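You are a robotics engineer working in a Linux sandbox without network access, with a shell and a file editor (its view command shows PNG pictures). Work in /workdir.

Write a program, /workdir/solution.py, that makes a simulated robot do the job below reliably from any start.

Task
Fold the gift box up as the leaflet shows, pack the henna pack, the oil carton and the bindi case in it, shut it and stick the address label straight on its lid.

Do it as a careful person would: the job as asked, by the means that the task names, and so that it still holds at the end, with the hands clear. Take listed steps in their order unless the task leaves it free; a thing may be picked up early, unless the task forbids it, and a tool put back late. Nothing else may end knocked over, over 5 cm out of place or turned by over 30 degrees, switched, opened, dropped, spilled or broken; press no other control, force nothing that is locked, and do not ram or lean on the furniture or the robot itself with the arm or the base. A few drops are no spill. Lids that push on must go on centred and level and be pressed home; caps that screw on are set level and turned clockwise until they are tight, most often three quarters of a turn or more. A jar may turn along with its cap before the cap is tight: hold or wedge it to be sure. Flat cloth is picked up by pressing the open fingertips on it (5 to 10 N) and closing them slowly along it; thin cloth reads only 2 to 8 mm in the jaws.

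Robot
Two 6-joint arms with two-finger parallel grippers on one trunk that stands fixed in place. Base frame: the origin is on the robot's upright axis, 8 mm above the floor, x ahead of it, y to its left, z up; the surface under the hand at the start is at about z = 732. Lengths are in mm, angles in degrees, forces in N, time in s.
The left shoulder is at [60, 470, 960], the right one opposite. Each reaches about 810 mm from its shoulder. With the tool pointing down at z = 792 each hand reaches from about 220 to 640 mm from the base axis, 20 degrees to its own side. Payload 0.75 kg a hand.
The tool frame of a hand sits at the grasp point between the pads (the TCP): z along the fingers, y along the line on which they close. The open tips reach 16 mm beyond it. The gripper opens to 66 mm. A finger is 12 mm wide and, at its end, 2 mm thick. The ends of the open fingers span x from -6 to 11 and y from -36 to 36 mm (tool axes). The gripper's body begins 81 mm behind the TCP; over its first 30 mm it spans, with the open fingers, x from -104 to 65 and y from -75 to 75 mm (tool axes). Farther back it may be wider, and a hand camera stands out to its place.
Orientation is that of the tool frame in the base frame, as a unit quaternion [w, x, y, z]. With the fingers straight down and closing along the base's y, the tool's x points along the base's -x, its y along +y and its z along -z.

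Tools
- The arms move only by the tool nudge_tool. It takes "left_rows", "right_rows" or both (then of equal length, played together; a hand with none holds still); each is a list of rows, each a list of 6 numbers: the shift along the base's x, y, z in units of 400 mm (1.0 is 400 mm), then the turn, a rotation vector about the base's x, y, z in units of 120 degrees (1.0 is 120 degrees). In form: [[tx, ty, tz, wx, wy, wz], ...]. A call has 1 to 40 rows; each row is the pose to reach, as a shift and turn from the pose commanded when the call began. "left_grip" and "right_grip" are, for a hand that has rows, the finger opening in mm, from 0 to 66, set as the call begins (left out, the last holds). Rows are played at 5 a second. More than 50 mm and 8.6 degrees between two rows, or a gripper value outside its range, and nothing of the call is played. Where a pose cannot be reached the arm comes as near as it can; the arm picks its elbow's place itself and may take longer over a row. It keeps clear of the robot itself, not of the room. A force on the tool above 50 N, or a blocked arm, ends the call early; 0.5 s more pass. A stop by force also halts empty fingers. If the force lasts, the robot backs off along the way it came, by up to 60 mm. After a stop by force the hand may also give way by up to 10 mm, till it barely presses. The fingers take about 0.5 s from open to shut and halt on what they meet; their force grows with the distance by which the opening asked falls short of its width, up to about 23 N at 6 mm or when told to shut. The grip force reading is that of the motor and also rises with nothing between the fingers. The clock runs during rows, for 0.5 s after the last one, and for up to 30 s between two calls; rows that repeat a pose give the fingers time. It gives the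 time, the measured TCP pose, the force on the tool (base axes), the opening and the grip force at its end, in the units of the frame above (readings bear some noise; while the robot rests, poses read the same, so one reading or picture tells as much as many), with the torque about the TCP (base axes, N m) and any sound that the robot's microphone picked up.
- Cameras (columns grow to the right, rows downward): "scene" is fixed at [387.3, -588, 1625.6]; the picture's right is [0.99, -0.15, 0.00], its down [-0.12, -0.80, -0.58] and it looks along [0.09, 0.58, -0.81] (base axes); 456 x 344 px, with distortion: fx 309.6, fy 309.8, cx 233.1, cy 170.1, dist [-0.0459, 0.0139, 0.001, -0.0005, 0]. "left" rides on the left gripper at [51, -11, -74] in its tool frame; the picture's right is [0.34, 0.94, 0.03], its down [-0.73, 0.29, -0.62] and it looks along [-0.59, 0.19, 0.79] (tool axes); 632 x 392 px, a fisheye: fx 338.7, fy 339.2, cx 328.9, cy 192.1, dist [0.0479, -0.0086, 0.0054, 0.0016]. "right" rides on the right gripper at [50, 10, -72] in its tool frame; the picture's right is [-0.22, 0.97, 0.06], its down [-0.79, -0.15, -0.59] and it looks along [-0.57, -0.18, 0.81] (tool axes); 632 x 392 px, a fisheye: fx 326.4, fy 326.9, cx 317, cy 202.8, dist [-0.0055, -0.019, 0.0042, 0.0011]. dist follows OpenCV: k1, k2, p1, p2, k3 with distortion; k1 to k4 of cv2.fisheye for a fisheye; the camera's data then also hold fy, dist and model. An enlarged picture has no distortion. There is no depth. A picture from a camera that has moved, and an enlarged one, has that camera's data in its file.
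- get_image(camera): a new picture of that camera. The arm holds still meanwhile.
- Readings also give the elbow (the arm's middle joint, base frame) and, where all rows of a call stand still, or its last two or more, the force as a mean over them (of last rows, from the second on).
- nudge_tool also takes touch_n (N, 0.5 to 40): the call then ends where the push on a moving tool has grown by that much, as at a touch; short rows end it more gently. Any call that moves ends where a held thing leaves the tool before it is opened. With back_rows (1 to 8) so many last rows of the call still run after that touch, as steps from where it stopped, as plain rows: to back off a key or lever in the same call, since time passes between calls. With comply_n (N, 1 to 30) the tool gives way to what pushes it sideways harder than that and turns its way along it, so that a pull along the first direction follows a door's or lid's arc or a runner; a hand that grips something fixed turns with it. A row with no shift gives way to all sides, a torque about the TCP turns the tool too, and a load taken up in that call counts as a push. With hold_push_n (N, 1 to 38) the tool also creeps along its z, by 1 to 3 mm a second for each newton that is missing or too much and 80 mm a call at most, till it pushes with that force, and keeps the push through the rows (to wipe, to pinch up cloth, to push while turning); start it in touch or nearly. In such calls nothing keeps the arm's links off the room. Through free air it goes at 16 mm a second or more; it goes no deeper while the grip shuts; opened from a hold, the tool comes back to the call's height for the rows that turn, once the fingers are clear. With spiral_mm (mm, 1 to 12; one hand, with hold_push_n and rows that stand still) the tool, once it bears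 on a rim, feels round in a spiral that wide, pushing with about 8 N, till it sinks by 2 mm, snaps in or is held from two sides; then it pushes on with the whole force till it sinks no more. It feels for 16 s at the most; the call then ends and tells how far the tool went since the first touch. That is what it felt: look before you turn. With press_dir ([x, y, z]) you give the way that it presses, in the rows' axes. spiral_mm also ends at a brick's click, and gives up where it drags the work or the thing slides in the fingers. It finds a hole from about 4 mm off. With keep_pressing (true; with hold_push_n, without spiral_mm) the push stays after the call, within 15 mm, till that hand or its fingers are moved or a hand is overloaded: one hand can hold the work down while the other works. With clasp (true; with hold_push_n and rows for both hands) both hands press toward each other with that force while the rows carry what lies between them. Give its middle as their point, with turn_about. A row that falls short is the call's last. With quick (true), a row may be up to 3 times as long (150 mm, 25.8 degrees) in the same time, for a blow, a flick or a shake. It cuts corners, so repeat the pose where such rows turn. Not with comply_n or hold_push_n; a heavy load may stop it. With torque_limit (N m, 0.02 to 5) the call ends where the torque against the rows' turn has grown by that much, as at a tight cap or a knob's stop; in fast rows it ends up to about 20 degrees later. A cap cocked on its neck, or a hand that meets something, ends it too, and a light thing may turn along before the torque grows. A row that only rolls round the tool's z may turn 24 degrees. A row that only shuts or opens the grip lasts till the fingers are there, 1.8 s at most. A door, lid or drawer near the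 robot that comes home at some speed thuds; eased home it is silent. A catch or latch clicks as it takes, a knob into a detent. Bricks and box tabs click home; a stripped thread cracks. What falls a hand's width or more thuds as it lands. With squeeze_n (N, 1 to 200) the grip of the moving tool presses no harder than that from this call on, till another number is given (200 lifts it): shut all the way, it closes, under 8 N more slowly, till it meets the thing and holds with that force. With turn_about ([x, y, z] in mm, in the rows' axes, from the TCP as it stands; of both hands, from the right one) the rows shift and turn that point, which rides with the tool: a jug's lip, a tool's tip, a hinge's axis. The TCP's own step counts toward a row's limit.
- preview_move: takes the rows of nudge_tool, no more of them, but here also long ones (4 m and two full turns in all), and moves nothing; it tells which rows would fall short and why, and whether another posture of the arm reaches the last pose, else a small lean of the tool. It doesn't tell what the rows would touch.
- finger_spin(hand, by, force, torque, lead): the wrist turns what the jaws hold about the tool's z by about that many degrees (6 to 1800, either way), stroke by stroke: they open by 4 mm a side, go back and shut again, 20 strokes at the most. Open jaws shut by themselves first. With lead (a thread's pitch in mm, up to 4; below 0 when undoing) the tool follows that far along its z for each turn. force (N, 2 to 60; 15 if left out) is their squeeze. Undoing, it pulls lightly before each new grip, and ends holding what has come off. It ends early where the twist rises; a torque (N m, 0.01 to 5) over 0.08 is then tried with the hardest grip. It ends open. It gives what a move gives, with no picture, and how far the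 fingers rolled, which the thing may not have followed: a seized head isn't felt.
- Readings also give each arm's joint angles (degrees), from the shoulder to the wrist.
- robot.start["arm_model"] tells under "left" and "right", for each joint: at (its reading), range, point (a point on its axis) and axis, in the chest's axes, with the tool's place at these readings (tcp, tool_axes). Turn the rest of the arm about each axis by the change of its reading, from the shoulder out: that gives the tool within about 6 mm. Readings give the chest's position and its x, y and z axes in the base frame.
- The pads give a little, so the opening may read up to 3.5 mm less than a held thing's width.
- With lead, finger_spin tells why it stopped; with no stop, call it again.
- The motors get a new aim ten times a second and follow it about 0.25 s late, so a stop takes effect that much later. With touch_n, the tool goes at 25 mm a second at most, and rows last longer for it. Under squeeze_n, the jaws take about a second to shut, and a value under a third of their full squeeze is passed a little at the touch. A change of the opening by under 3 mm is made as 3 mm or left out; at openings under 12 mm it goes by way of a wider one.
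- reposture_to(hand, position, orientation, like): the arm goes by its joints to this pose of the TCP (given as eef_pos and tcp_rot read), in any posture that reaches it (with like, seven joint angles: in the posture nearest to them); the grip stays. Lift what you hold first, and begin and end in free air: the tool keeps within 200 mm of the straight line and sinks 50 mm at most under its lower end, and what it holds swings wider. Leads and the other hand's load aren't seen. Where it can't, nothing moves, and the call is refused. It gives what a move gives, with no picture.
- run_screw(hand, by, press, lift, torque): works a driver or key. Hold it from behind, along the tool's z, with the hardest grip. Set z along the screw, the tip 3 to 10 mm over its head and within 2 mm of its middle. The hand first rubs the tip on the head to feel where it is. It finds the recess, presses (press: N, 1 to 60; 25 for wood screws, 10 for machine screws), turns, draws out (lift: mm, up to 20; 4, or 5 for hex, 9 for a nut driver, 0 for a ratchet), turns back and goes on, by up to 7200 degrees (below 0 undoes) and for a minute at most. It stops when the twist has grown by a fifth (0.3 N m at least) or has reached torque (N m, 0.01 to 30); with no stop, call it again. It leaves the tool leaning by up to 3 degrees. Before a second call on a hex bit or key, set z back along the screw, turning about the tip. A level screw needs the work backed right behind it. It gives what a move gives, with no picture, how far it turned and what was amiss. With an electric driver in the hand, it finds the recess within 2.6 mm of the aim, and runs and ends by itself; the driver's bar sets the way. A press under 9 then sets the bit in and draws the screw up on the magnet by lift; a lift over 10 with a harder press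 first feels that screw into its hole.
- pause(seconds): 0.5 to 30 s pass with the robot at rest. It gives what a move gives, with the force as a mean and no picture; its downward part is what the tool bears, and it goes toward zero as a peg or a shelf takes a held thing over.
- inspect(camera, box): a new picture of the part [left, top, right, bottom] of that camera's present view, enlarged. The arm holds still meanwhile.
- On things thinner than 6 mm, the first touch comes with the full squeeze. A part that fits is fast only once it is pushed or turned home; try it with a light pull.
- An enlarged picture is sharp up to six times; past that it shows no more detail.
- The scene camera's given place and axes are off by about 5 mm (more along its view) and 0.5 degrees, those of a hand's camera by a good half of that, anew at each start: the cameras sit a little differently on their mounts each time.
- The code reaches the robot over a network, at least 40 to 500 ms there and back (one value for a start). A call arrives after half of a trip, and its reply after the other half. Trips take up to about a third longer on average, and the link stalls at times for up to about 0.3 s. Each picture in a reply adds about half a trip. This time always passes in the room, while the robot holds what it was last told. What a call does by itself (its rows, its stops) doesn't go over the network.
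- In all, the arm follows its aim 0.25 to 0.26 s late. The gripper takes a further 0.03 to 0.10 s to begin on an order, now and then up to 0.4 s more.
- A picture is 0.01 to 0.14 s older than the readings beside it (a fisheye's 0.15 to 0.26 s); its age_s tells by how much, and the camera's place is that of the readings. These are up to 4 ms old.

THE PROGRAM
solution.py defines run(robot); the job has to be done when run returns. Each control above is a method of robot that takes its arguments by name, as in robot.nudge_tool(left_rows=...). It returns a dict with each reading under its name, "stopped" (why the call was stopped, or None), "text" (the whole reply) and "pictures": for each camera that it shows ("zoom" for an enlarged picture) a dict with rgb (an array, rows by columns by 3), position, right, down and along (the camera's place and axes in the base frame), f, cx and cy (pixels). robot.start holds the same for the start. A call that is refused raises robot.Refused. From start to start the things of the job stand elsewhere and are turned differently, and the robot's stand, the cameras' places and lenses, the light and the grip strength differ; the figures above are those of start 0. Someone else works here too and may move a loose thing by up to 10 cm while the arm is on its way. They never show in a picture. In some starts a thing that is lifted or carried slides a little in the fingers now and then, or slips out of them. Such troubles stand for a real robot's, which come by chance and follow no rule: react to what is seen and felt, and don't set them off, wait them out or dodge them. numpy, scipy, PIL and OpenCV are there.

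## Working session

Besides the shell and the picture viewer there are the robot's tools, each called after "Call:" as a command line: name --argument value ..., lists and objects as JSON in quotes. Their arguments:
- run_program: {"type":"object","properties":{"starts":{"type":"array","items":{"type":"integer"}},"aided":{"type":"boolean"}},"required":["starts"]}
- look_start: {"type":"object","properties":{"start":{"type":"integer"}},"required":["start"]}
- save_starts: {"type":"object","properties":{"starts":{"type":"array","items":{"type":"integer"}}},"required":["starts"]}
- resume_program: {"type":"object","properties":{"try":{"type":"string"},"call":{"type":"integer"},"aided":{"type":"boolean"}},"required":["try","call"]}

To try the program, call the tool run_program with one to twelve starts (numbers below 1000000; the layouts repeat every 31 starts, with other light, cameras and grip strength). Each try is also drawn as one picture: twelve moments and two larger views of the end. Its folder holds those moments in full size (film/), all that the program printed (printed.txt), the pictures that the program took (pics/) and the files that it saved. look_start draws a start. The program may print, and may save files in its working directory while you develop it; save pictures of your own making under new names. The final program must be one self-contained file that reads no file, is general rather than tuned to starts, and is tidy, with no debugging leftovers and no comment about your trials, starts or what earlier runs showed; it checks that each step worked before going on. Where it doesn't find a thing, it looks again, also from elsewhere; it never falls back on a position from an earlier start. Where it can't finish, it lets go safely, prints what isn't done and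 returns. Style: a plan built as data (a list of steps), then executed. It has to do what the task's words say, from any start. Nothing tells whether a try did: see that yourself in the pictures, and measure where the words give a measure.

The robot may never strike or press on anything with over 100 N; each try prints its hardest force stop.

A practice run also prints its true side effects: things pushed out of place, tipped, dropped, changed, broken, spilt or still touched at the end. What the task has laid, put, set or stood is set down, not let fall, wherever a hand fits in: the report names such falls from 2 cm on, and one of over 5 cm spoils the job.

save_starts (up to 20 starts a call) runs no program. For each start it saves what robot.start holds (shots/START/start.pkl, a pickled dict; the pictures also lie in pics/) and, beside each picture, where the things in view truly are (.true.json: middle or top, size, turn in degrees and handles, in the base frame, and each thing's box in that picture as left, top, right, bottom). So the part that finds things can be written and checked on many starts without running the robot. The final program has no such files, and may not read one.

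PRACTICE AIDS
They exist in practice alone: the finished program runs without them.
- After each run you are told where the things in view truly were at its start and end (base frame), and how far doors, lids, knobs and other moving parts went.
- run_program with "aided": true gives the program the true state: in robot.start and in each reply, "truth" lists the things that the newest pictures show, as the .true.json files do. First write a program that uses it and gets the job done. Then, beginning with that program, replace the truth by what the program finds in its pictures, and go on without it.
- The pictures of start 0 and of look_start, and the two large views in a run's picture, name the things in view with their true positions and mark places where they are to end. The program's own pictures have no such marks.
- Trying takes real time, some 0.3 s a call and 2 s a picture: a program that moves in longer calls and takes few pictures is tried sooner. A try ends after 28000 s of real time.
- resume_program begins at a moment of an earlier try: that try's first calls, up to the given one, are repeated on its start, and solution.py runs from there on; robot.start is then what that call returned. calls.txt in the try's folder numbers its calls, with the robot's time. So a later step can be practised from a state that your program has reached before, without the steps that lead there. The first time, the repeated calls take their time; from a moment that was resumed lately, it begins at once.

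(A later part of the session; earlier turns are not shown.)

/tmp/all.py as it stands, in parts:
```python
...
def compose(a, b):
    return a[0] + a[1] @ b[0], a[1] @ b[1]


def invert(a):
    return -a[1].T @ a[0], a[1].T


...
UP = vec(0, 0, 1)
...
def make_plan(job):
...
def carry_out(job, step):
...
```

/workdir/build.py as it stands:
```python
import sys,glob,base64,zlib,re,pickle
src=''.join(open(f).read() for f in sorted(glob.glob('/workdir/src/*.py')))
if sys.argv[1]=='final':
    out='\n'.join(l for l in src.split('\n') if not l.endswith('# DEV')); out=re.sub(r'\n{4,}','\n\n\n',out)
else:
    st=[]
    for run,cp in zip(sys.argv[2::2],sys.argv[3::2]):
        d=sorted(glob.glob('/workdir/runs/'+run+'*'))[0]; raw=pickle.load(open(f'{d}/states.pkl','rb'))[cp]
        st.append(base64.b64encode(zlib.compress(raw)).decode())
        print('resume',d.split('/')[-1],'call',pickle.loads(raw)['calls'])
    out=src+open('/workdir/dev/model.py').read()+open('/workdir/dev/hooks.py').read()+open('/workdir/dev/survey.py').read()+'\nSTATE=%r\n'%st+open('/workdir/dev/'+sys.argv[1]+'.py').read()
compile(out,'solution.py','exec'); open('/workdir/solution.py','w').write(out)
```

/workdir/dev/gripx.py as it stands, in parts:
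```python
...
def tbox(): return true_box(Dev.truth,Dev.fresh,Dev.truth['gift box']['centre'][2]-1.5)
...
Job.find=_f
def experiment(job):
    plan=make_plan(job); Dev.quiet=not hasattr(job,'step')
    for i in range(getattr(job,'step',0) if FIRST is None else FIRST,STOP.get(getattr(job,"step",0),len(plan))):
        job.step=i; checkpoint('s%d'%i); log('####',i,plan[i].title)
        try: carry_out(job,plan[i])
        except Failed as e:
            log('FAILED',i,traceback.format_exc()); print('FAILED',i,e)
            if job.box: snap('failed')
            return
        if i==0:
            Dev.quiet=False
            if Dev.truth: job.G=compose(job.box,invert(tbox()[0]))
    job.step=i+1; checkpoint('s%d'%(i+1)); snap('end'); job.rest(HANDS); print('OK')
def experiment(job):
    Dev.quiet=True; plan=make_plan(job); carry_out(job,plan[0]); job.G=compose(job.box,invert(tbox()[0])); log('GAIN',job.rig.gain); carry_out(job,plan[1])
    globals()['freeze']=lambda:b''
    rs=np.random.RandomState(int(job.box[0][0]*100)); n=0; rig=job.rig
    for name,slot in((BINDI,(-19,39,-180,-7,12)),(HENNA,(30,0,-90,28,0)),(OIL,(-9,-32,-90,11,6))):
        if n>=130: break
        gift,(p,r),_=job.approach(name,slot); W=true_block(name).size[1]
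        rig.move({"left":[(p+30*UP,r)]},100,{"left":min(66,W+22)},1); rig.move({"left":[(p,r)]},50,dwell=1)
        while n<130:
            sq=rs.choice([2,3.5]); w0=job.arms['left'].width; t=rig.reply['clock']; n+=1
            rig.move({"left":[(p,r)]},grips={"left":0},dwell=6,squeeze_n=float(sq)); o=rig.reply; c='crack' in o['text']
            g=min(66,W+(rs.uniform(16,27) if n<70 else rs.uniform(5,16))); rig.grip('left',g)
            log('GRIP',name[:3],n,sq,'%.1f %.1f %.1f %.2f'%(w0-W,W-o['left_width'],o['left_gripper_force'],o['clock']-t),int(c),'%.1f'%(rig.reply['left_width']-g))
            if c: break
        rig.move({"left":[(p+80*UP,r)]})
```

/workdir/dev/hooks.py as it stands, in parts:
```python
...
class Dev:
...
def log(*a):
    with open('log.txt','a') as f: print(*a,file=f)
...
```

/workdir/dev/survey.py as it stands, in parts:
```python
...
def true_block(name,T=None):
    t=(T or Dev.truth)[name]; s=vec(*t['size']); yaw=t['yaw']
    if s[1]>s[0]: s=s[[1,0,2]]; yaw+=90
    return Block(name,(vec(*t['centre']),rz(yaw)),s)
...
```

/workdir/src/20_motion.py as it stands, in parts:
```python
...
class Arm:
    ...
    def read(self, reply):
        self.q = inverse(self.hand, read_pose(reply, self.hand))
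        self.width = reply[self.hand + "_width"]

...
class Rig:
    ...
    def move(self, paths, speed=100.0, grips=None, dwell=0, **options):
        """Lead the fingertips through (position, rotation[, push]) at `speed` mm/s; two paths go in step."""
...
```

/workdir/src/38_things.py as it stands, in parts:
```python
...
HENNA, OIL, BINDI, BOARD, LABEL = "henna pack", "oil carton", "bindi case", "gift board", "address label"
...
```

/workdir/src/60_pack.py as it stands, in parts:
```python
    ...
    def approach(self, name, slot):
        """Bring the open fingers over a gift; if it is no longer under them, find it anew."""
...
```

```bash
cd /workdir && for d in runs/139_start*; do echo $d; awk '$1=="GRIP" && $9==1' $d/log.txt; done; python3 - <<'E'
import glob,numpy as np
for f in sorted(glob.glob('/workdir/runs/139_start*/log.txt')):
    R=[l.split() for l in open(f) if l.startswith('GRIP')]
    if not R: continue
    for g in ('bin','hen','oil'):
      for sq in ('2.0','3.5'):
        a=np.array([[float(x) for x in r[4:]] for r in R if r[1]==g and r[3]==sq])
        if len(a): print(f[-16:-8],g,sq,len(a),'comp mean %.2f sd %.2f max %.1f'%(a[:,1].mean(),a[:,1].std(),a[:,1].max()),'force %.1f max %.1f'%(a[:,2].mean(),a[:,2].max()), 'corr gap %.2f'%np.corrcoef(a[:,0],a[:,1])[0,1] if len(a)>3 else '')
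E
grep GRIP runs/139_start166/log.txt; grep GRIP runs/139_start163/log.txt | head -60
```

```text
runs/139_start154
runs/139_start159
runs/139_start161
runs/139_start162
GRIP bin 22 2.0 16.1 3.4 3.2 3.60 1 -0.2
runs/139_start163
GRIP bin 10 3.5 20.3 5.0 3.1 3.60 1 -0.1
GRIP hen 26 3.5 20.5 3.5 4.5 3.80 1 -0.3
runs/139_start166
GRIP bin 1 2.0 24.0 5.8 2.7 4.30 1 -0.2
GRIP hen 14 2.0 15.6 4.4 3.1 3.60 1 0.1
GRIP oil 19 2.0 24.8 3.6 2.7 4.00 1 0.2
start154 bin 2.0 56 comp mean -0.20 sd 0.00 max -0.2 force 2.8 max 3.7 corr gap -0.00
start154 bin 3.5 74 comp mean -0.11 sd 0.10 max 0.0 force 3.6 max 5.4 corr gap 0.32
start161 bin 2.0 63 comp mean 0.43 sd 0.27 max 0.8 force 3.1 max 4.5 corr gap -0.14
start161 bin 3.5 67 comp mean 0.65 sd 0.19 max 0.8 force 4.1 max 6.2 corr gap -0.04
start162 bin 2.0 11 comp mean 2.44 sd 0.81 max 3.4 force 2.7 max 4.6 corr gap -0.38
start162 bin 3.5 11 comp mean 1.65 sd 1.10 max 3.2 force 3.7 max 5.1 corr gap -0.10
start162 hen 2.0 57 comp mean 0.05 sd 2.48 max 0.6 force 3.4 max 4.7 corr gap -0.27
start162 hen 3.5 51 comp mean 0.60 sd 0.12 max 0.8 force 4.1 max 6.1 corr gap -0.08
start163 bin 2.0 5 comp mean 2.48 sd 0.81 max 3.7 force 2.6 max 3.1 corr gap -0.35
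start163 bin 3.5 5 comp mean 3.38 sd 0.90 max 5.0 force 3.1 max 3.8 corr gap -0.21
start163 hen 2.0 9 comp mean 2.64 sd 0.79 max 3.5 force 3.2 max 4.1 corr gap 0.43
start163 hen 3.5 7 comp mean 2.56 sd 0.86 max 3.5 force 4.8 max 6.1 corr gap -0.15
start163 oil 2.0 61 comp mean 1.82 sd 0.30 max 2.1 force 3.3 max 4.5 corr gap -0.45
start163 oil 3.5 43 comp mean 1.89 sd 0.36 max 2.3 force 4.2 max 6.2 corr gap -0.42
start166 bin 2.0 1 comp mean 5.80 sd 0.00 max 5.8 force 2.7 max 2.7 
start166 hen 2.0 7 comp mean 2.91 sd 1.05 max 4.4 force 3.1 max 3.6 corr gap -0.08
start166 hen 3.5 6 comp mean 2.53 sd 0.94 max 3.6 force 3.5 max 5.2 corr gap 0.83
start166 oil 2.0 4 comp mean 2.60 sd 1.28 max 3.6 force 2.6 max 3.4 corr gap 0.63
start166 oil 3.5 1 comp mean 2.40 sd 0.00 max 2.4 force 3.0 max 3.0 
GRIP bin 1 2.0 24.0 5.8 2.7 4.30 1 -0.2
GRIP hen 2 2.0 22.2 0.8 3.4 3.80 0 -0.1
GRIP hen 3 3.5 16.2 0.8 3.1 3.20 0 -0.1
GRIP hen 4 2.0 17.2 2.2 3.0 3.60 0 0.1
GRIP hen 5 3.5 17.8 2.2 3.3 3.40 0 -0.5
GRIP hen 6 3.5 17.8 2.2 3.2 3.60 0 -0.1
GRIP hen 7 2.0 25.8 3.2 2.4 4.20 0 -0.2
GRIP hen 8 3.5 22.8 3.2 3.2 3.90 0 0.2
GRIP hen 9 2.0 23.8 3.2 3.2 4.00 0 -0.1
GRIP hen 10 3.5 25.6 3.2 3.1 4.20 0 -0.3
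GRIP hen 11 3.5 21.6 3.6 5.2 4.00 0 -0.3
GRIP hen 12 2.0 25.4 3.4 3.6 4.20 0 0.5
GRIP hen 13 2.0 25.6 3.2 3.1 4.00 0 -0.6
GRIP hen 14 2.0 15.6 4.4 3.1 3.60 1 0.1
GRIP oil 15 2.0 22.6 0.4 3.4 3.80 0 -0.3
GRIP oil 16 3.5 23.6 2.4 3.0 4.20 0 0.4
GRIP oil 17 2.0 25.6 3.2 1.6 4.00 0 -0.0
GRIP oil 18 2.0 22.8 3.2 2.8 4.00 0 -0.0
GRIP oil 19 2.0 24.8 3.6 2.7 4.00 1 0.2
GRIP bin 1 2.0 22.0 1.2 3.1 3.60 0 -0.4
GRIP bin 2 2.0 20.8 2.5 2.6 3.60 0 -0.1
GRIP bin 3 3.5 23.6 2.6 2.6 3.80 0 0.5
GRIP bin 4 2.0 23.4 2.8 3.1 3.60 0 -0.4
GRIP bin 5 3.5 21.3 2.8 2.6 3.60 0 -0.4
GRIP bin 6 3.5 17.3 2.8 3.8 3.30 0 -0.2
GRIP bin 7 2.0 25.4 2.2 1.0 3.80 0 0.2
GRIP bin 8 3.5 17.8 3.7 3.3 3.40 0 0.1
GRIP bin 9 2.0 20.3 3.7 3.0 3.60 0 0.3
GRIP bin 10 3.5 20.3 5.0 3.1 3.60 1 -0.1
GRIP hen 11 3.5 21.0 1.2 3.2 3.50 0 0.4
GRIP hen 12 2.0 22.9 1.2 2.8 3.50 0 0.2
GRIP hen 13 3.5 24.7 1.4 6.1 3.80 0 0.3
GRIP hen 14 2.0 18.4 1.7 3.1 3.40 0 0.5
GRIP hen 15 2.0 17.3 2.1 2.6 3.10 0 -0.2
GRIP hen 16 3.5 19.8 2.6 5.7 3.40 0 0.1
GRIP hen 17 3.5 19.6 2.6 5.7 3.60 0 0.1
GRIP hen 18 2.0 20.5 2.6 3.4 3.60 0 0.2
GRIP hen 19 2.0 25.4 3.0 3.3 3.70 0 -0.4
GRIP hen 20 3.5 21.9 3.3 5.5 3.60 0 0.1
GRIP hen 21 2.0 23.8 2.7 1.6 3.80 0 -0.1
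GRIP hen 22 3.5 24.3 3.3 2.7 4.00 0 0.1
GRIP hen 23 2.0 21.7 3.5 4.1 3.60 0 -0.6
GRIP hen 24 2.0 25.4 3.5 3.9 3.90 0 -0.3
GRIP hen 25 2.0 21.5 3.5 4.0 3.60 0 -0.0
GRIP hen 26 3.5 20.5 3.5 4.5 3.80 1 -0.3
GRIP oil 27 3.5 22.9 0.4 5.0 3.60 0 0.3
GRIP oil 28 2.0 22.5 0.9 2.7 3.70 0 -0.1
GRIP oil 29 3.5 25.2 1.1 6.0 3.80 0 0.1
GRIP oil 30 2.0 17.9 0.6 2.0 3.10 0 -0.3
GRIP oil 31 2.0 19.4 0.9 2.5 3.40 0 0.2
GRIP oil 32 3.5 16.2 0.9 3.5 3.10 0 0.3
GRIP oil 33 2.0 24.2 1.1 3.8 3.60 0 0.3
GRIP oil 34 3.5 18.7 1.6 5.5 3.30 0 -0.2
GRIP oil 35 3.5 26.4 1.6 3.5 4.00 0 -0.0
GRIP oil 36 3.5 23.5 1.7 6.2 3.70 0 -0.4
GRIP oil 37 3.5 24.3 1.6 4.0 3.80 0 0.1
GRIP oil 38 2.0 26.4 1.6 3.0 4.00 0 -0.3
GRIP oil 39 3.5 25.5 1.7 4.2 4.00 0 0.5
GRIP oil 40 2.0 21.3 1.8 4.3 3.80 0 -0.4
GRIP oil 41 2.0 18.2 1.7 3.6 3.40 0 0.5
GRIP oil 42 3.5 20.3 2.0 5.9 3.40 0 -0.2
GRIP oil 43 2.0 21.0 1.8 4.0 3.60 0 0.5
GRIP oil 44 2.0 21.3 1.7 2.8 3.60 0 -0.1
GRIP oil 45 2.0 26.3 1.8 3.8 4.00 0 0.4
GRIP oil 46 2.0 17.2 1.8 3.5 3.40 0 -0.1
GRIP oil 47 2.0 18.0 1.8 2.8 3.40 0 -0.4
GRIP oil 48 2.0 16.2 1.8 3.9 3.20 0 0.1
GRIP oil 49 2.0 25.2 1.8 3.9 3.60 0 0.1
GRIP oil 50 2.0 18.2 1.8 3.9 3.30 0 0.3
GRIP oil 51 2.0 26.2 1.8 4.1 4.00 0 -0.1
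GRIP oil 52 2.0 20.1 1.6 1.4 3.40 0 0.4
GRIP oil 53 2.0 16.5 2.0 4.1 3.20 0 0.4
GRIP oil 54 3.5 21.0 1.8 3.5 3.40 0 0.1
GRIP oil 55 2.0 21.1 1.8 3.7 3.60 0 -0.3
GRIP oil 56 3.5 26.2 1.8 3.8 3.80 0 -0.2
GRIP oil 57 2.0 21.1 1.8 3.5 3.80 0 0.0
GRIP oil 58 2.0 25.0 1.8 3.5 3.70 0 0.5
GRIP oil 59 3.5 23.1 2.3 5.7 3.60 0 0.5
GRIP oil 60 2.0 19.9 2.0 3.8 3.40 0 0.2
```

```bash
cd /workdir; ls runs/135_start163 runs/138_start163; grep -n -i -B1 -A1 "squeeze_n\": 3.5\|squeeze_n=3.5\|squeeze_n': 3.5" runs/135_start163/calls.txt | cut -c1-300 | head -20
```

```text
runs/138_start163:
calls.txt
film
film.png
log.txt
pics
printed.txt
rec.pkl
s01_end_s.png
solution.py
states.pkl
views.pklls: cannot access 'runs/135_start163': No such file or directory
grep: runs/135_start163/calls.txt: No such file or directory
```

```bash
cd /workdir && ls -d runs/13[0-8]_* | tr '\n' ' '; echo; grep -n squeeze runs/138_start163/calls.txt | cut -c1-400 | head -20; sed -n 1,400p src/20_motion.py | grep -n -A28 "def grip\|def move"
```

```text
runs/130_start137 runs/131_start137 runs/132_start137 runs/133_start137 runs/134_start117 runs/135_start146 runs/135_start147 runs/135_start149 runs/135_start150 runs/135_start151 runs/135_start152 runs/135_start153 runs/135_start154 runs/135_start155 runs/135_start156 runs/135_start157 runs/135_start158 runs/136_start154 runs/138_start138 runs/138_start154 runs/138_start158 runs/138_start159 runs/138_start160 runs/138_start161 runs/138_start162 runs/138_start163 runs/138_start164 runs/138_start165 runs/138_start166 runs/138_start167 
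175:    def move(self, paths, speed=100.0, grips=None, dwell=0, **options):
176-        """Lead the fingertips through (position, rotation[, push]) at `speed` mm/s; two paths go in step."""
177-        tips = {hand: poses + poses[-1:] * dwell for hand, poses in self.spread(paths, speed).items()}
178-        for first in range(0, len(next(iter(tips.values()))), 40):
179-            call = {hand + "_rows": self.arms[hand].rows_for(poses[first:first + 40]) for hand, poses in tips.items()}
180-            call.update({hand + "_grip": float(width) for hand, width in (grips or {}).items() if first == 0})
181-            self.play(dict(call, **options))
182-            if self.reply["stopped"]:
183-                rest = {hand: [(*arm.goal, arm.push)] for hand, arm in self.arms.items()}
184-                for arm in self.arms.values():
185-                    arm.halt()
186-                if "left the tool" not in self.reply["stopped"]:
187-                    self.stops += 1
188-                    raise Failed("a hand ran into something")
189-                row = first + int(re.search(r"\d+", self.reply["stopped"]).group())
190-                rest.update({hand: [(*pose, push) for pose, push in poses[min(row, len(poses)) - 1:]] for hand, poses in tips.items()})
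191-                return self.move(rest, speed, grips, **options)
192-
193-    def would_reach(self, hand, path):
194-        """Ask the robot whether a hand can follow a path from where it is."""
195-        arm = copy.copy(self.arms[hand])
196-        if not all(arm.reaches(pose[:2], 2) for pose in path):
197-            return False
198-        rows = arm.rows_for(self.spread({hand: path}, 150)[hand])
199-        return "fall short" not in self.robot.preview_move(**{hand + "_rows": rows})["text"]
200-
201-    def play(self, call):
202-        self.reply = self.robot.nudge_tool(**call)
203-        for arm in self.arms.values():
--
215:    def grip(self, hand, width, **options):
216-        self.move({hand: [(*self.arms[hand].goal, self.arms[hand].push)]}, grips={hand: width}, dwell=3, **options)
217-        return self.arms[hand].width
218-
219-    def look(self, camera):
220-        picture = self.robot.get_image(camera=camera)["pictures"][camera]
221-        pose = compose(self.arms[camera].tip, self.mounts[camera]) if camera in HANDS else camera_pose(picture)
222-        view = View(picture, pose, self.gain)
223-        for arm in self.arms.values():
224-            for finger in finger_shapes(arm.width):
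225-                view.hide(apply(arm.tip, finger))
226-        return view
227-
```

```bash
cd /workdir; cat dev/dev.py 2>/dev/null | head -120; ls dev
```

```text
base0.py
base1.py
beforeafter.py
blank.py
boardfit.py
cal.pkl
cam.py
dry.py
dryfull.py
dryslide.py
e1.py
e2.py
e3.py
e4.py
e5.py
e6.py
e60.py
e61.py
e62.py
e63.py
e64.py
e65.py
e66.py
e67.py
e68.py
e69.py
e7.py
e70.py
e71.py
evalhand.py
evalhover.py
evalmask.py
forced.py
full.py
goff.py
grips.py
gripx.py
gtrace.py
hooks.py
inbox.py
inbox_data.py
inbox_eval.py
jumps.py
kin.py
label_lay.py
labfit.py
labv.py
lib.py
margins.py
model.py
packv.py
pinch.py
probe.py
probel.py
probem.py
pry.py
replay.py
roll.py
roll2.py
slots.py
solution_098.py
solution_100.py
solution_112.py
solution_115.py
solution_123.py
solution_127.py
solution_135.py
state128.py
stats.py
steps.pkl
sub.py
survey.py
surveys.py
t1.py
t10.py
t11.py
t12.py
t13.py
t14.py
t15.py
t16.py
t17.py
t18.py
t19.py
t2.py
t20.py
t21.py
t22.py
t23.py
t24.py
t25.py
t26.py
t27.py
t28.py
t29.py
t3.py
t4.py
t40.py
t41.py
t42.py
t43.py
t44.py
t5.py
t6.py
t7.py
t8.py
t9.py
tint.py
tint2.py
tint3.py
verify.py
```

```bash
cd /workdir && python3 - <<'E'
s=open('dev/gripx.py').read()
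i=s.rindex('def experiment(job):')
s=s[:i]+'''def experiment(job):
    Dev.quiet=True; plan=make_plan(job); carry_out(job,plan[0]); job.G=compose(job.box,invert(tbox()[0])); carry_out(job,plan[1])
    globals()['freeze']=lambda:b''
    rs=np.random.RandomState(int(job.box[0][0]*100)); n=0; rig=job.rig; arm=job.arms['left']
    for name,slot in((BINDI,(-19,39,-180,-7,12)),(HENNA,(30,0,-90,28,0)),(OIL,(-9,-32,-90,11,6))):
        gift,(p,r),_=job.approach(name,slot); W=true_block(name).size[1]; log('WIDTH',name,W)
        rig.move({"left":[(p+30*UP,r)]},100,{"left":min(66,W+22)},1,squeeze_n=200); rig.move({"left":[(p,r)]},50,dwell=1)
        cracked=[]
        def g(c,sq,dwell=0):
            t=rig.reply['clock']; rig.move({"left":[(p,r)]},grips={"left":c},dwell=dwell,squeeze_n=float(sq)); o=rig.reply
            if 'crack' in o['text']: cracked.append(1)
            return '%d:%.1f/%.1fN/%.1fs%s'%(c,o['left_width'],o['left_gripper_force'],o['clock']-t,' CRACK' if 'crack' in o['text'] else '')
        order={BINDI:'PPPZZZZZZZBBBBBBBAAAA',HENNA:'PBBBBBBBBZZZZZCCCCCAAAA',OIL:'PCCCCCCCCYYYYYYAAAA'}[name]
        for m in order:
            out=[]
            if m in 'PZY':
                c=round(W)+2
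                while c>W-8:
                    out.append(g(c,3.5,4 if len(out)==0 else 0))
                    if arm.width-c>(0.7 if m=='P' else 0.35): break
                    g(c+4,3.5); c-=1
                if m=='Z': out.append(g(0,3.5,2))
                if m=='Y': out.append(g(c-3,3.5,2))
            if m=='B': out.append(g(round(W)-5,3.5,6))
            if m=='C': out.append(g(0,1,6))
            if m=='A': out.append(g(0,3.5,6))
            log('GRIP',name[:3],m,'comp %.1f'%(W-arm.width),*out[-3:])
            g(min(66,round(W+rs.uniform(10,20))),200,1)
            if cracked: break
        rig.move({"left":[(p+80*UP,r)]})
'''
open('dev/gripx.py','w').write(s)
E
python3 build.py gripx && grep -n "round(" src/20_motion.py
```

```text
(no output)
```

Call:
run_program --starts '[162,163,166]' --aided true

```text
start 162: the program ran to its end; ended at 586 s after 309 calls; force stops 0; side effects: bk cones broken; bk bindis broken; picture: runs/140_start162/film.png
truly, at the start (base frame, mm): gift box middle [372.0, -31.0, 738.0], turned -73.0 degrees; henna pack middle [600.0, 404.0, 753.0], turned 4.0 degrees; gift box inside top [376.0, -30.0, 739.0], turned -73.0 degrees; oil carton middle [557.0, 333.0, 755.0], turned -29.0 degrees; bindi case middle [582.0, 258.0, 752.0], turned 45.0 degrees; address label middle [297.0, -369.0, 811.0], turned -123.0 degrees; gift box left inner wall middle [321.0, 135.0, 738.0], turned to -0.0 degrees (shut 90.0, open 0.0); gift board middle [583.0, 331.0, 740.0], turned -14.0 degrees; gift box left back ear middle [414.0, 94.0, 738.0], turned to 0.0 degrees (shut 90.0, open 0.0); gift box left lid wing middle [492.0, 106.0, 738.0], turned to 0.0 degrees (shut 90.0, open 0.0); gift box left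 wall top middle [329.0, 107.0, 738.0], turned to -0.0 degrees (shut 90.0, open 0.0); gift box left outer wall middle [338.0, 79.0, 738.0], turned to -0.0 degrees (shut 90.0, open 0.0); gift box front wall middle [298.0, -54.0, 738.0], turned to 0.0 degrees (shut 90.0, open 0.0); gift box right front ear middle [330.0, -156.0, 738.0], turned to -0.0 degrees (shut 90.0, open 0.0); gift box left front ear middle [267.0, 48.0, 738.0], turned to -0.0 degrees (shut 90.0, open 0.0); gift box right outer wall middle [406.0, -141.0, 738.0], turned to -0.0 degrees (shut 90.0, open 0.0)
truly, at the end (base frame, mm): gift box middle [372.0, -31.0, 738.0], turned -73.0 degrees; henna pack middle [599.0, 404.0, 753.0], turned 4.0 degrees; gift box inside top [376.0, -30.0, 739.0], turned -73.0 degrees; oil carton middle [557.0, 334.0, 755.0], turned -29.0 degrees; bindi case middle [580.0, 259.0, 752.0], turned 45.0 degrees; address label middle [297.0, -369.0, 811.0], turned -123.0 degrees; gift board middle [583.0, 332.0, 740.0], turned -14.0 degrees; label feeder middle [334.0, -393.0, 774.0], turned -123.0 degrees; gift box left lid wing middle [492.0, 106.0, 738.0], turned to 0.0 degrees (shut 90.0, open 0.0); gift box left back ear middle [414.0, 94.0, 738.0], turned to 0.0 degrees (shut 90.0, open 0.0); gift box tuck flap middle [589.0, 36.0, 738.0], turned to -0.0 degrees (shut 90.0, open 0.0); gift box left inner wall middle [321.0, 135.0, 738.0], turned to -0.0 degrees (shut 90.0, open 0.0); gift box left wall top middle [329.0, 107.0, 738.0], turned to -0.0 degrees (shut 90.0, open 0.0); gift box lid middle [520.0, 14.0, 738.0], turned to -0.0 degrees (shut 90.0, open 0.0); gift box right inner wall middle [423.0, -197.0, 738.0], turned to -0.0 degrees (shut 90.0, open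 0.0); gift box left outer wall middle [338.0, 79.0, 738.0], turned to -0.0 degrees (shut 90.0, open 0.0)
truly, parts that move: gift box left inner wall turns from 90 (shut) to 0 (open) degrees: -0 at the start, -0 to -0 on the way, -0 at the end; gift box left back ear turns from 90 (shut) to 0 (open) degrees: 0 at the start, 0 to 0 on the way, 0 at the end; gift box left lid wing turns from 90 (shut) to 0 (open) degrees: 0 at the start, 0 to 0 on the way, 0 at the end; gift box left wall top turns from 90 (shut) to 0 (open) degrees: -0 at the start, -0 to -0 on the way, -0 at the end; gift box left outer wall turns from 90 (shut) to 0 (open) degrees: -0 at the start, -0 to -0 on the way, -0 at the end; gift box front wall turns from 90 (shut) to 0 (open) degrees: 0 at the start, 0 to 0 on the way, 0 at the end; gift box right front ear turns from 90 (shut) to 0 (open) degrees: -0 at the start, -0 to -0 on the way, -0 at the end; gift box left front ear turns from 90 (shut) to 0 (open) degrees: -0 at the start, -0 to -0 on the way, -0 at the end

start 163: the program ran to its end; ended at 428 s after 246 calls; force stops 0; side effects: bk cones broken; bk oil broken; bk bindis broken; picture: runs/140_start163/film.png
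truly, at the start (base frame, mm): gift box middle [335.0, 2.0, 751.0], turned -88.0 degrees; henna pack middle [397.0, 277.0, 766.0], turned -52.0 degrees; gift box inside top [339.0, 2.0, 752.0], turned -88.0 degrees; oil carton middle [489.0, 335.0, 768.0], turned 27.0 degrees; bindi case middle [554.0, 380.0, 765.0], turned 37.0 degrees; address label middle [341.0, -351.0, 825.0], turned -93.0 degrees; gift board middle [484.0, 343.0, 753.0], turned 132.0 degrees; gift box right outer wall middle [339.0, -113.0, 751.0], turned to -0.0 degrees (shut 90.0, open 0.0); gift box right back ear middle [415.0, -103.0, 751.0], turned to 0.0 degrees (shut 90.0, open 0.0); gift box back wall middle [413.0, 4.0, 751.0], turned to -0.0 degrees (shut 90.0, open 0.0); gift box right wall top middle [340.0, -143.0, 751.0], turned to -0.0 degrees (shut 90.0, open 0.0); gift box right front ear middle [262.0, -108.0, 751.0], turned to -0.0 degrees (shut 90.0, open 0.0); gift box front wall middle [257.0, -1.0, 751.0], turned to 0.0 degrees (shut 90.0, open 0.0); gift box right inner wall middle [341.0, -172.0, 751.0], turned to -0.0 degrees (shut 90.0, open 0.0); gift box right lid wing middle [493.0, -90.0, 751.0], turned to 0.0 degrees (shut 90.0, open 0.0); gift box lid middle [489.0, 7.0, 751.0], turned to -0.0 degrees (shut 90.0, open 0.0)
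truly, at the end (base frame, mm): gift box middle [335.0, 2.0, 751.0], turned -88.0 degrees; henna pack middle [397.0, 279.0, 766.0], turned -51.0 degrees; gift box inside top [339.0, 2.0, 752.0], turned -88.0 degrees; oil carton middle [490.0, 335.0, 768.0], turned 28.0 degrees; bindi case middle [552.0, 382.0, 765.0], turned 38.0 degrees; address label middle [341.0, -351.0, 825.0], turned -93.0 degrees; gift board middle [484.0, 342.0, 753.0], turned 132.0 degrees; label feeder middle [385.0, -353.0, 787.0], turned -93.0 degrees; gift box left inner wall middle [330.0, 175.0, 751.0], turned to -0.0 degrees (shut 90.0, open 0.0); gift box left lid wing middle [487.0, 103.0, 751.0], turned to 0.0 degrees (shut 90.0, open 0.0); gift box left back ear middle [408.0, 111.0, 751.0], turned to 0.0 degrees (shut 90.0, open 0.0); gift box left wall top middle [331.0, 146.0, 751.0], turned to -0.0 degrees (shut 90.0, open 0.0); gift box left outer wall middle [331.0, 117.0, 751.0], turned to -0.0 degrees (shut 90.0, open 0.0); gift box right inner wall middle [341.0, -172.0, 751.0], turned to -0.0 degrees (shut 90.0, open 0.0); gift box left front ear middle [255.0, 106.0, 751.0], turned to -0.0 degrees (shut 90.0, open 0.0); gift box lid middle [489.0, 7.0, 751.0], turned to -0.0 degrees (shut 90.0, open 0.0)
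truly, parts that move: gift box right outer wall turns from 90 (shut) to 0 (open) degrees: -0 at the start, -0 to -0 on the way, -0 at the end; gift box right back ear turns from 90 (shut) to 0 (open) degrees: 0 at the start, 0 to 0 on the way, 0 at the end; gift box back wall turns from 90 (shut) to 0 (open) degrees: -0 at the start, -0 to -0 on the way, -0 at the end; gift box right wall top turns from 90 (shut) to 0 (open) degrees: -0 at the start, -0 to -0 on the way, -0 at the end; gift box right front ear turns from 90 (shut) to 0 (open) degrees: -0 at the start, -0 to -0 on the way, -0 at the end; gift box front wall turns from 90 (shut) to 0 (open) degrees: 0 at the start, 0 to 0 on the way, 0 at the end; gift box right inner wall turns from 90 (shut) to 0 (open) degrees: -0 at the start, -0 to -0 on the way, -0 at the end; gift box right lid wing turns from 90 (shut) to 0 (open) degrees: 0 at the start, 0 to 0 on the way, 0 at the end

start 166: the program ran to its end; ended at 612 s after 330 calls; force stops 0; side effects: bk cones broken; bk oil broken; bk bindis broken; picture: runs/140_start166/film.png
truly, at the start (base frame, mm): gift box middle [373.0, 26.0, 741.0], turned -101.0 degrees; henna pack middle [505.0, 242.0, 756.0], turned -20.0 degrees; gift box inside top [377.0, 25.0, 743.0], turned -101.0 degrees; oil carton middle [501.0, 334.0, 759.0], turned 65.0 degrees; bindi case middle [537.0, 418.0, 755.0], turned -166.0 degrees; address label middle [471.0, -363.0, 815.0], turned -122.0 degrees; gift board middle [514.0, 336.0, 744.0], turned 170.0 degrees; gift box right outer wall middle [351.0, -87.0, 741.0], turned to -0.0 degrees (shut 90.0, open 0.0); gift box right wall top middle [345.0, -116.0, 741.0], turned to -0.0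 degrees (shut 90.0, open 0.0); gift box right front ear middle [277.0, -65.0, 741.0], turned to -0.0 degrees (shut 90.0, open 0.0); gift box right inner wall middle [339.0, -145.0, 741.0], turned to 0.0 degrees (shut 90.0, open 0.0); gift box right back ear middle [427.0, -94.0, 741.0], turned to 0.0 degrees (shut 90.0, open 0.0); gift box left inner wall middle [406.0, 196.0, 741.0], turned to -0.0 degrees (shut 90.0, open 0.0); gift box front wall middle [297.0, 41.0, 741.0], turned to 0.0 degrees (shut 90.0, open 0.0); gift box left wall top middle [401.0, 168.0, 741.0], turned to -0.0 degrees (shut 90.0, open 0.0); gift box back wall middle [450.0, 11.0, 741.0], turned to -0.0 degrees (shut 90.0, open 0.0)
truly, at the end (base frame, mm): gift box middle [373.0, 26.0, 741.0], turned -101.0 degrees; henna pack middle [505.0, 242.0, 756.0], turned -20.0 degrees; gift box inside top [377.0, 25.0, 743.0], turned -101.0 degrees; oil carton middle [498.0, 337.0, 759.0], turned 65.0 degrees; bindi case middle [538.0, 420.0, 755.0], turned -167.0 degrees; address label middle [471.0, -363.0, 815.0], turned -122.0 degrees; gift board middle [514.0, 336.0, 744.0], turned 170.0 degrees; gift box left inner wall middle [406.0, 196.0, 741.0], turned to -0.0 degrees (shut 90.0, open 0.0); gift box left wall top middle [401.0, 168.0, 741.0], turned to -0.0 degrees (shut 90.0, open 0.0); gift box left back ear middle [469.0, 116.0, 741.0], turned to 0.0 degrees (shut 90.0, open 0.0); gift box left outer wall middle [395.0, 139.0, 741.0], turned to -0.0 degrees (shut 90.0, open 0.0); gift box left lid wing middle [544.0, 90.0, 741.0], turned to 0.0 degrees (shut 90.0, open 0.0); gift box left front ear middle [318.0, 146.0, 741.0], turned to -0.0 degrees (shut 90.0, open 0.0); label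 feeder middle [509.0, -387.0, 777.0], turned -122.0 degrees; gift box back wall middle [450.0, 11.0, 741.0], turned to -0.0 degrees (shut 90.0, open 0.0); gift box lid middle [524.0, -4.0, 741.0], turned to -0.0 degrees (shut 90.0, open 0.0)
truly, parts that move: gift box right outer wall turns from 90 (shut) to 0 (open) degrees: -0 at the start, -0 to -0 on the way, -0 at the end; gift box right wall top turns from 90 (shut) to 0 (open) degrees: -0 at the start, -0 to -0 on the way, -0 at the end; gift box right front ear turns from 90 (shut) to 0 (open) degrees: -0 at the start, -0 to -0 on the way, -0 at the end; gift box right inner wall turns from 90 (shut) to 0 (open) degrees: 0 at the start, 0 to 0 on the way, 0 at the end; gift box right back ear turns from 90 (shut) to 0 (open) degrees: 0 at the start, 0 to 0 on the way, 0 at the end; gift box left inner wall turns from 90 (shut) to 0 (open) degrees: -0 at the start, -0 to -0 on the way, -0 at the end; gift box front wall turns from 90 (shut) to 0 (open) degrees: 0 at the start, 0 to 0 on the way, 0 at the end; gift box left wall top turns from 90 (shut) to 0 (open) degrees: -0 at the start, -0 to -0 on the way, -0 at the end
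```

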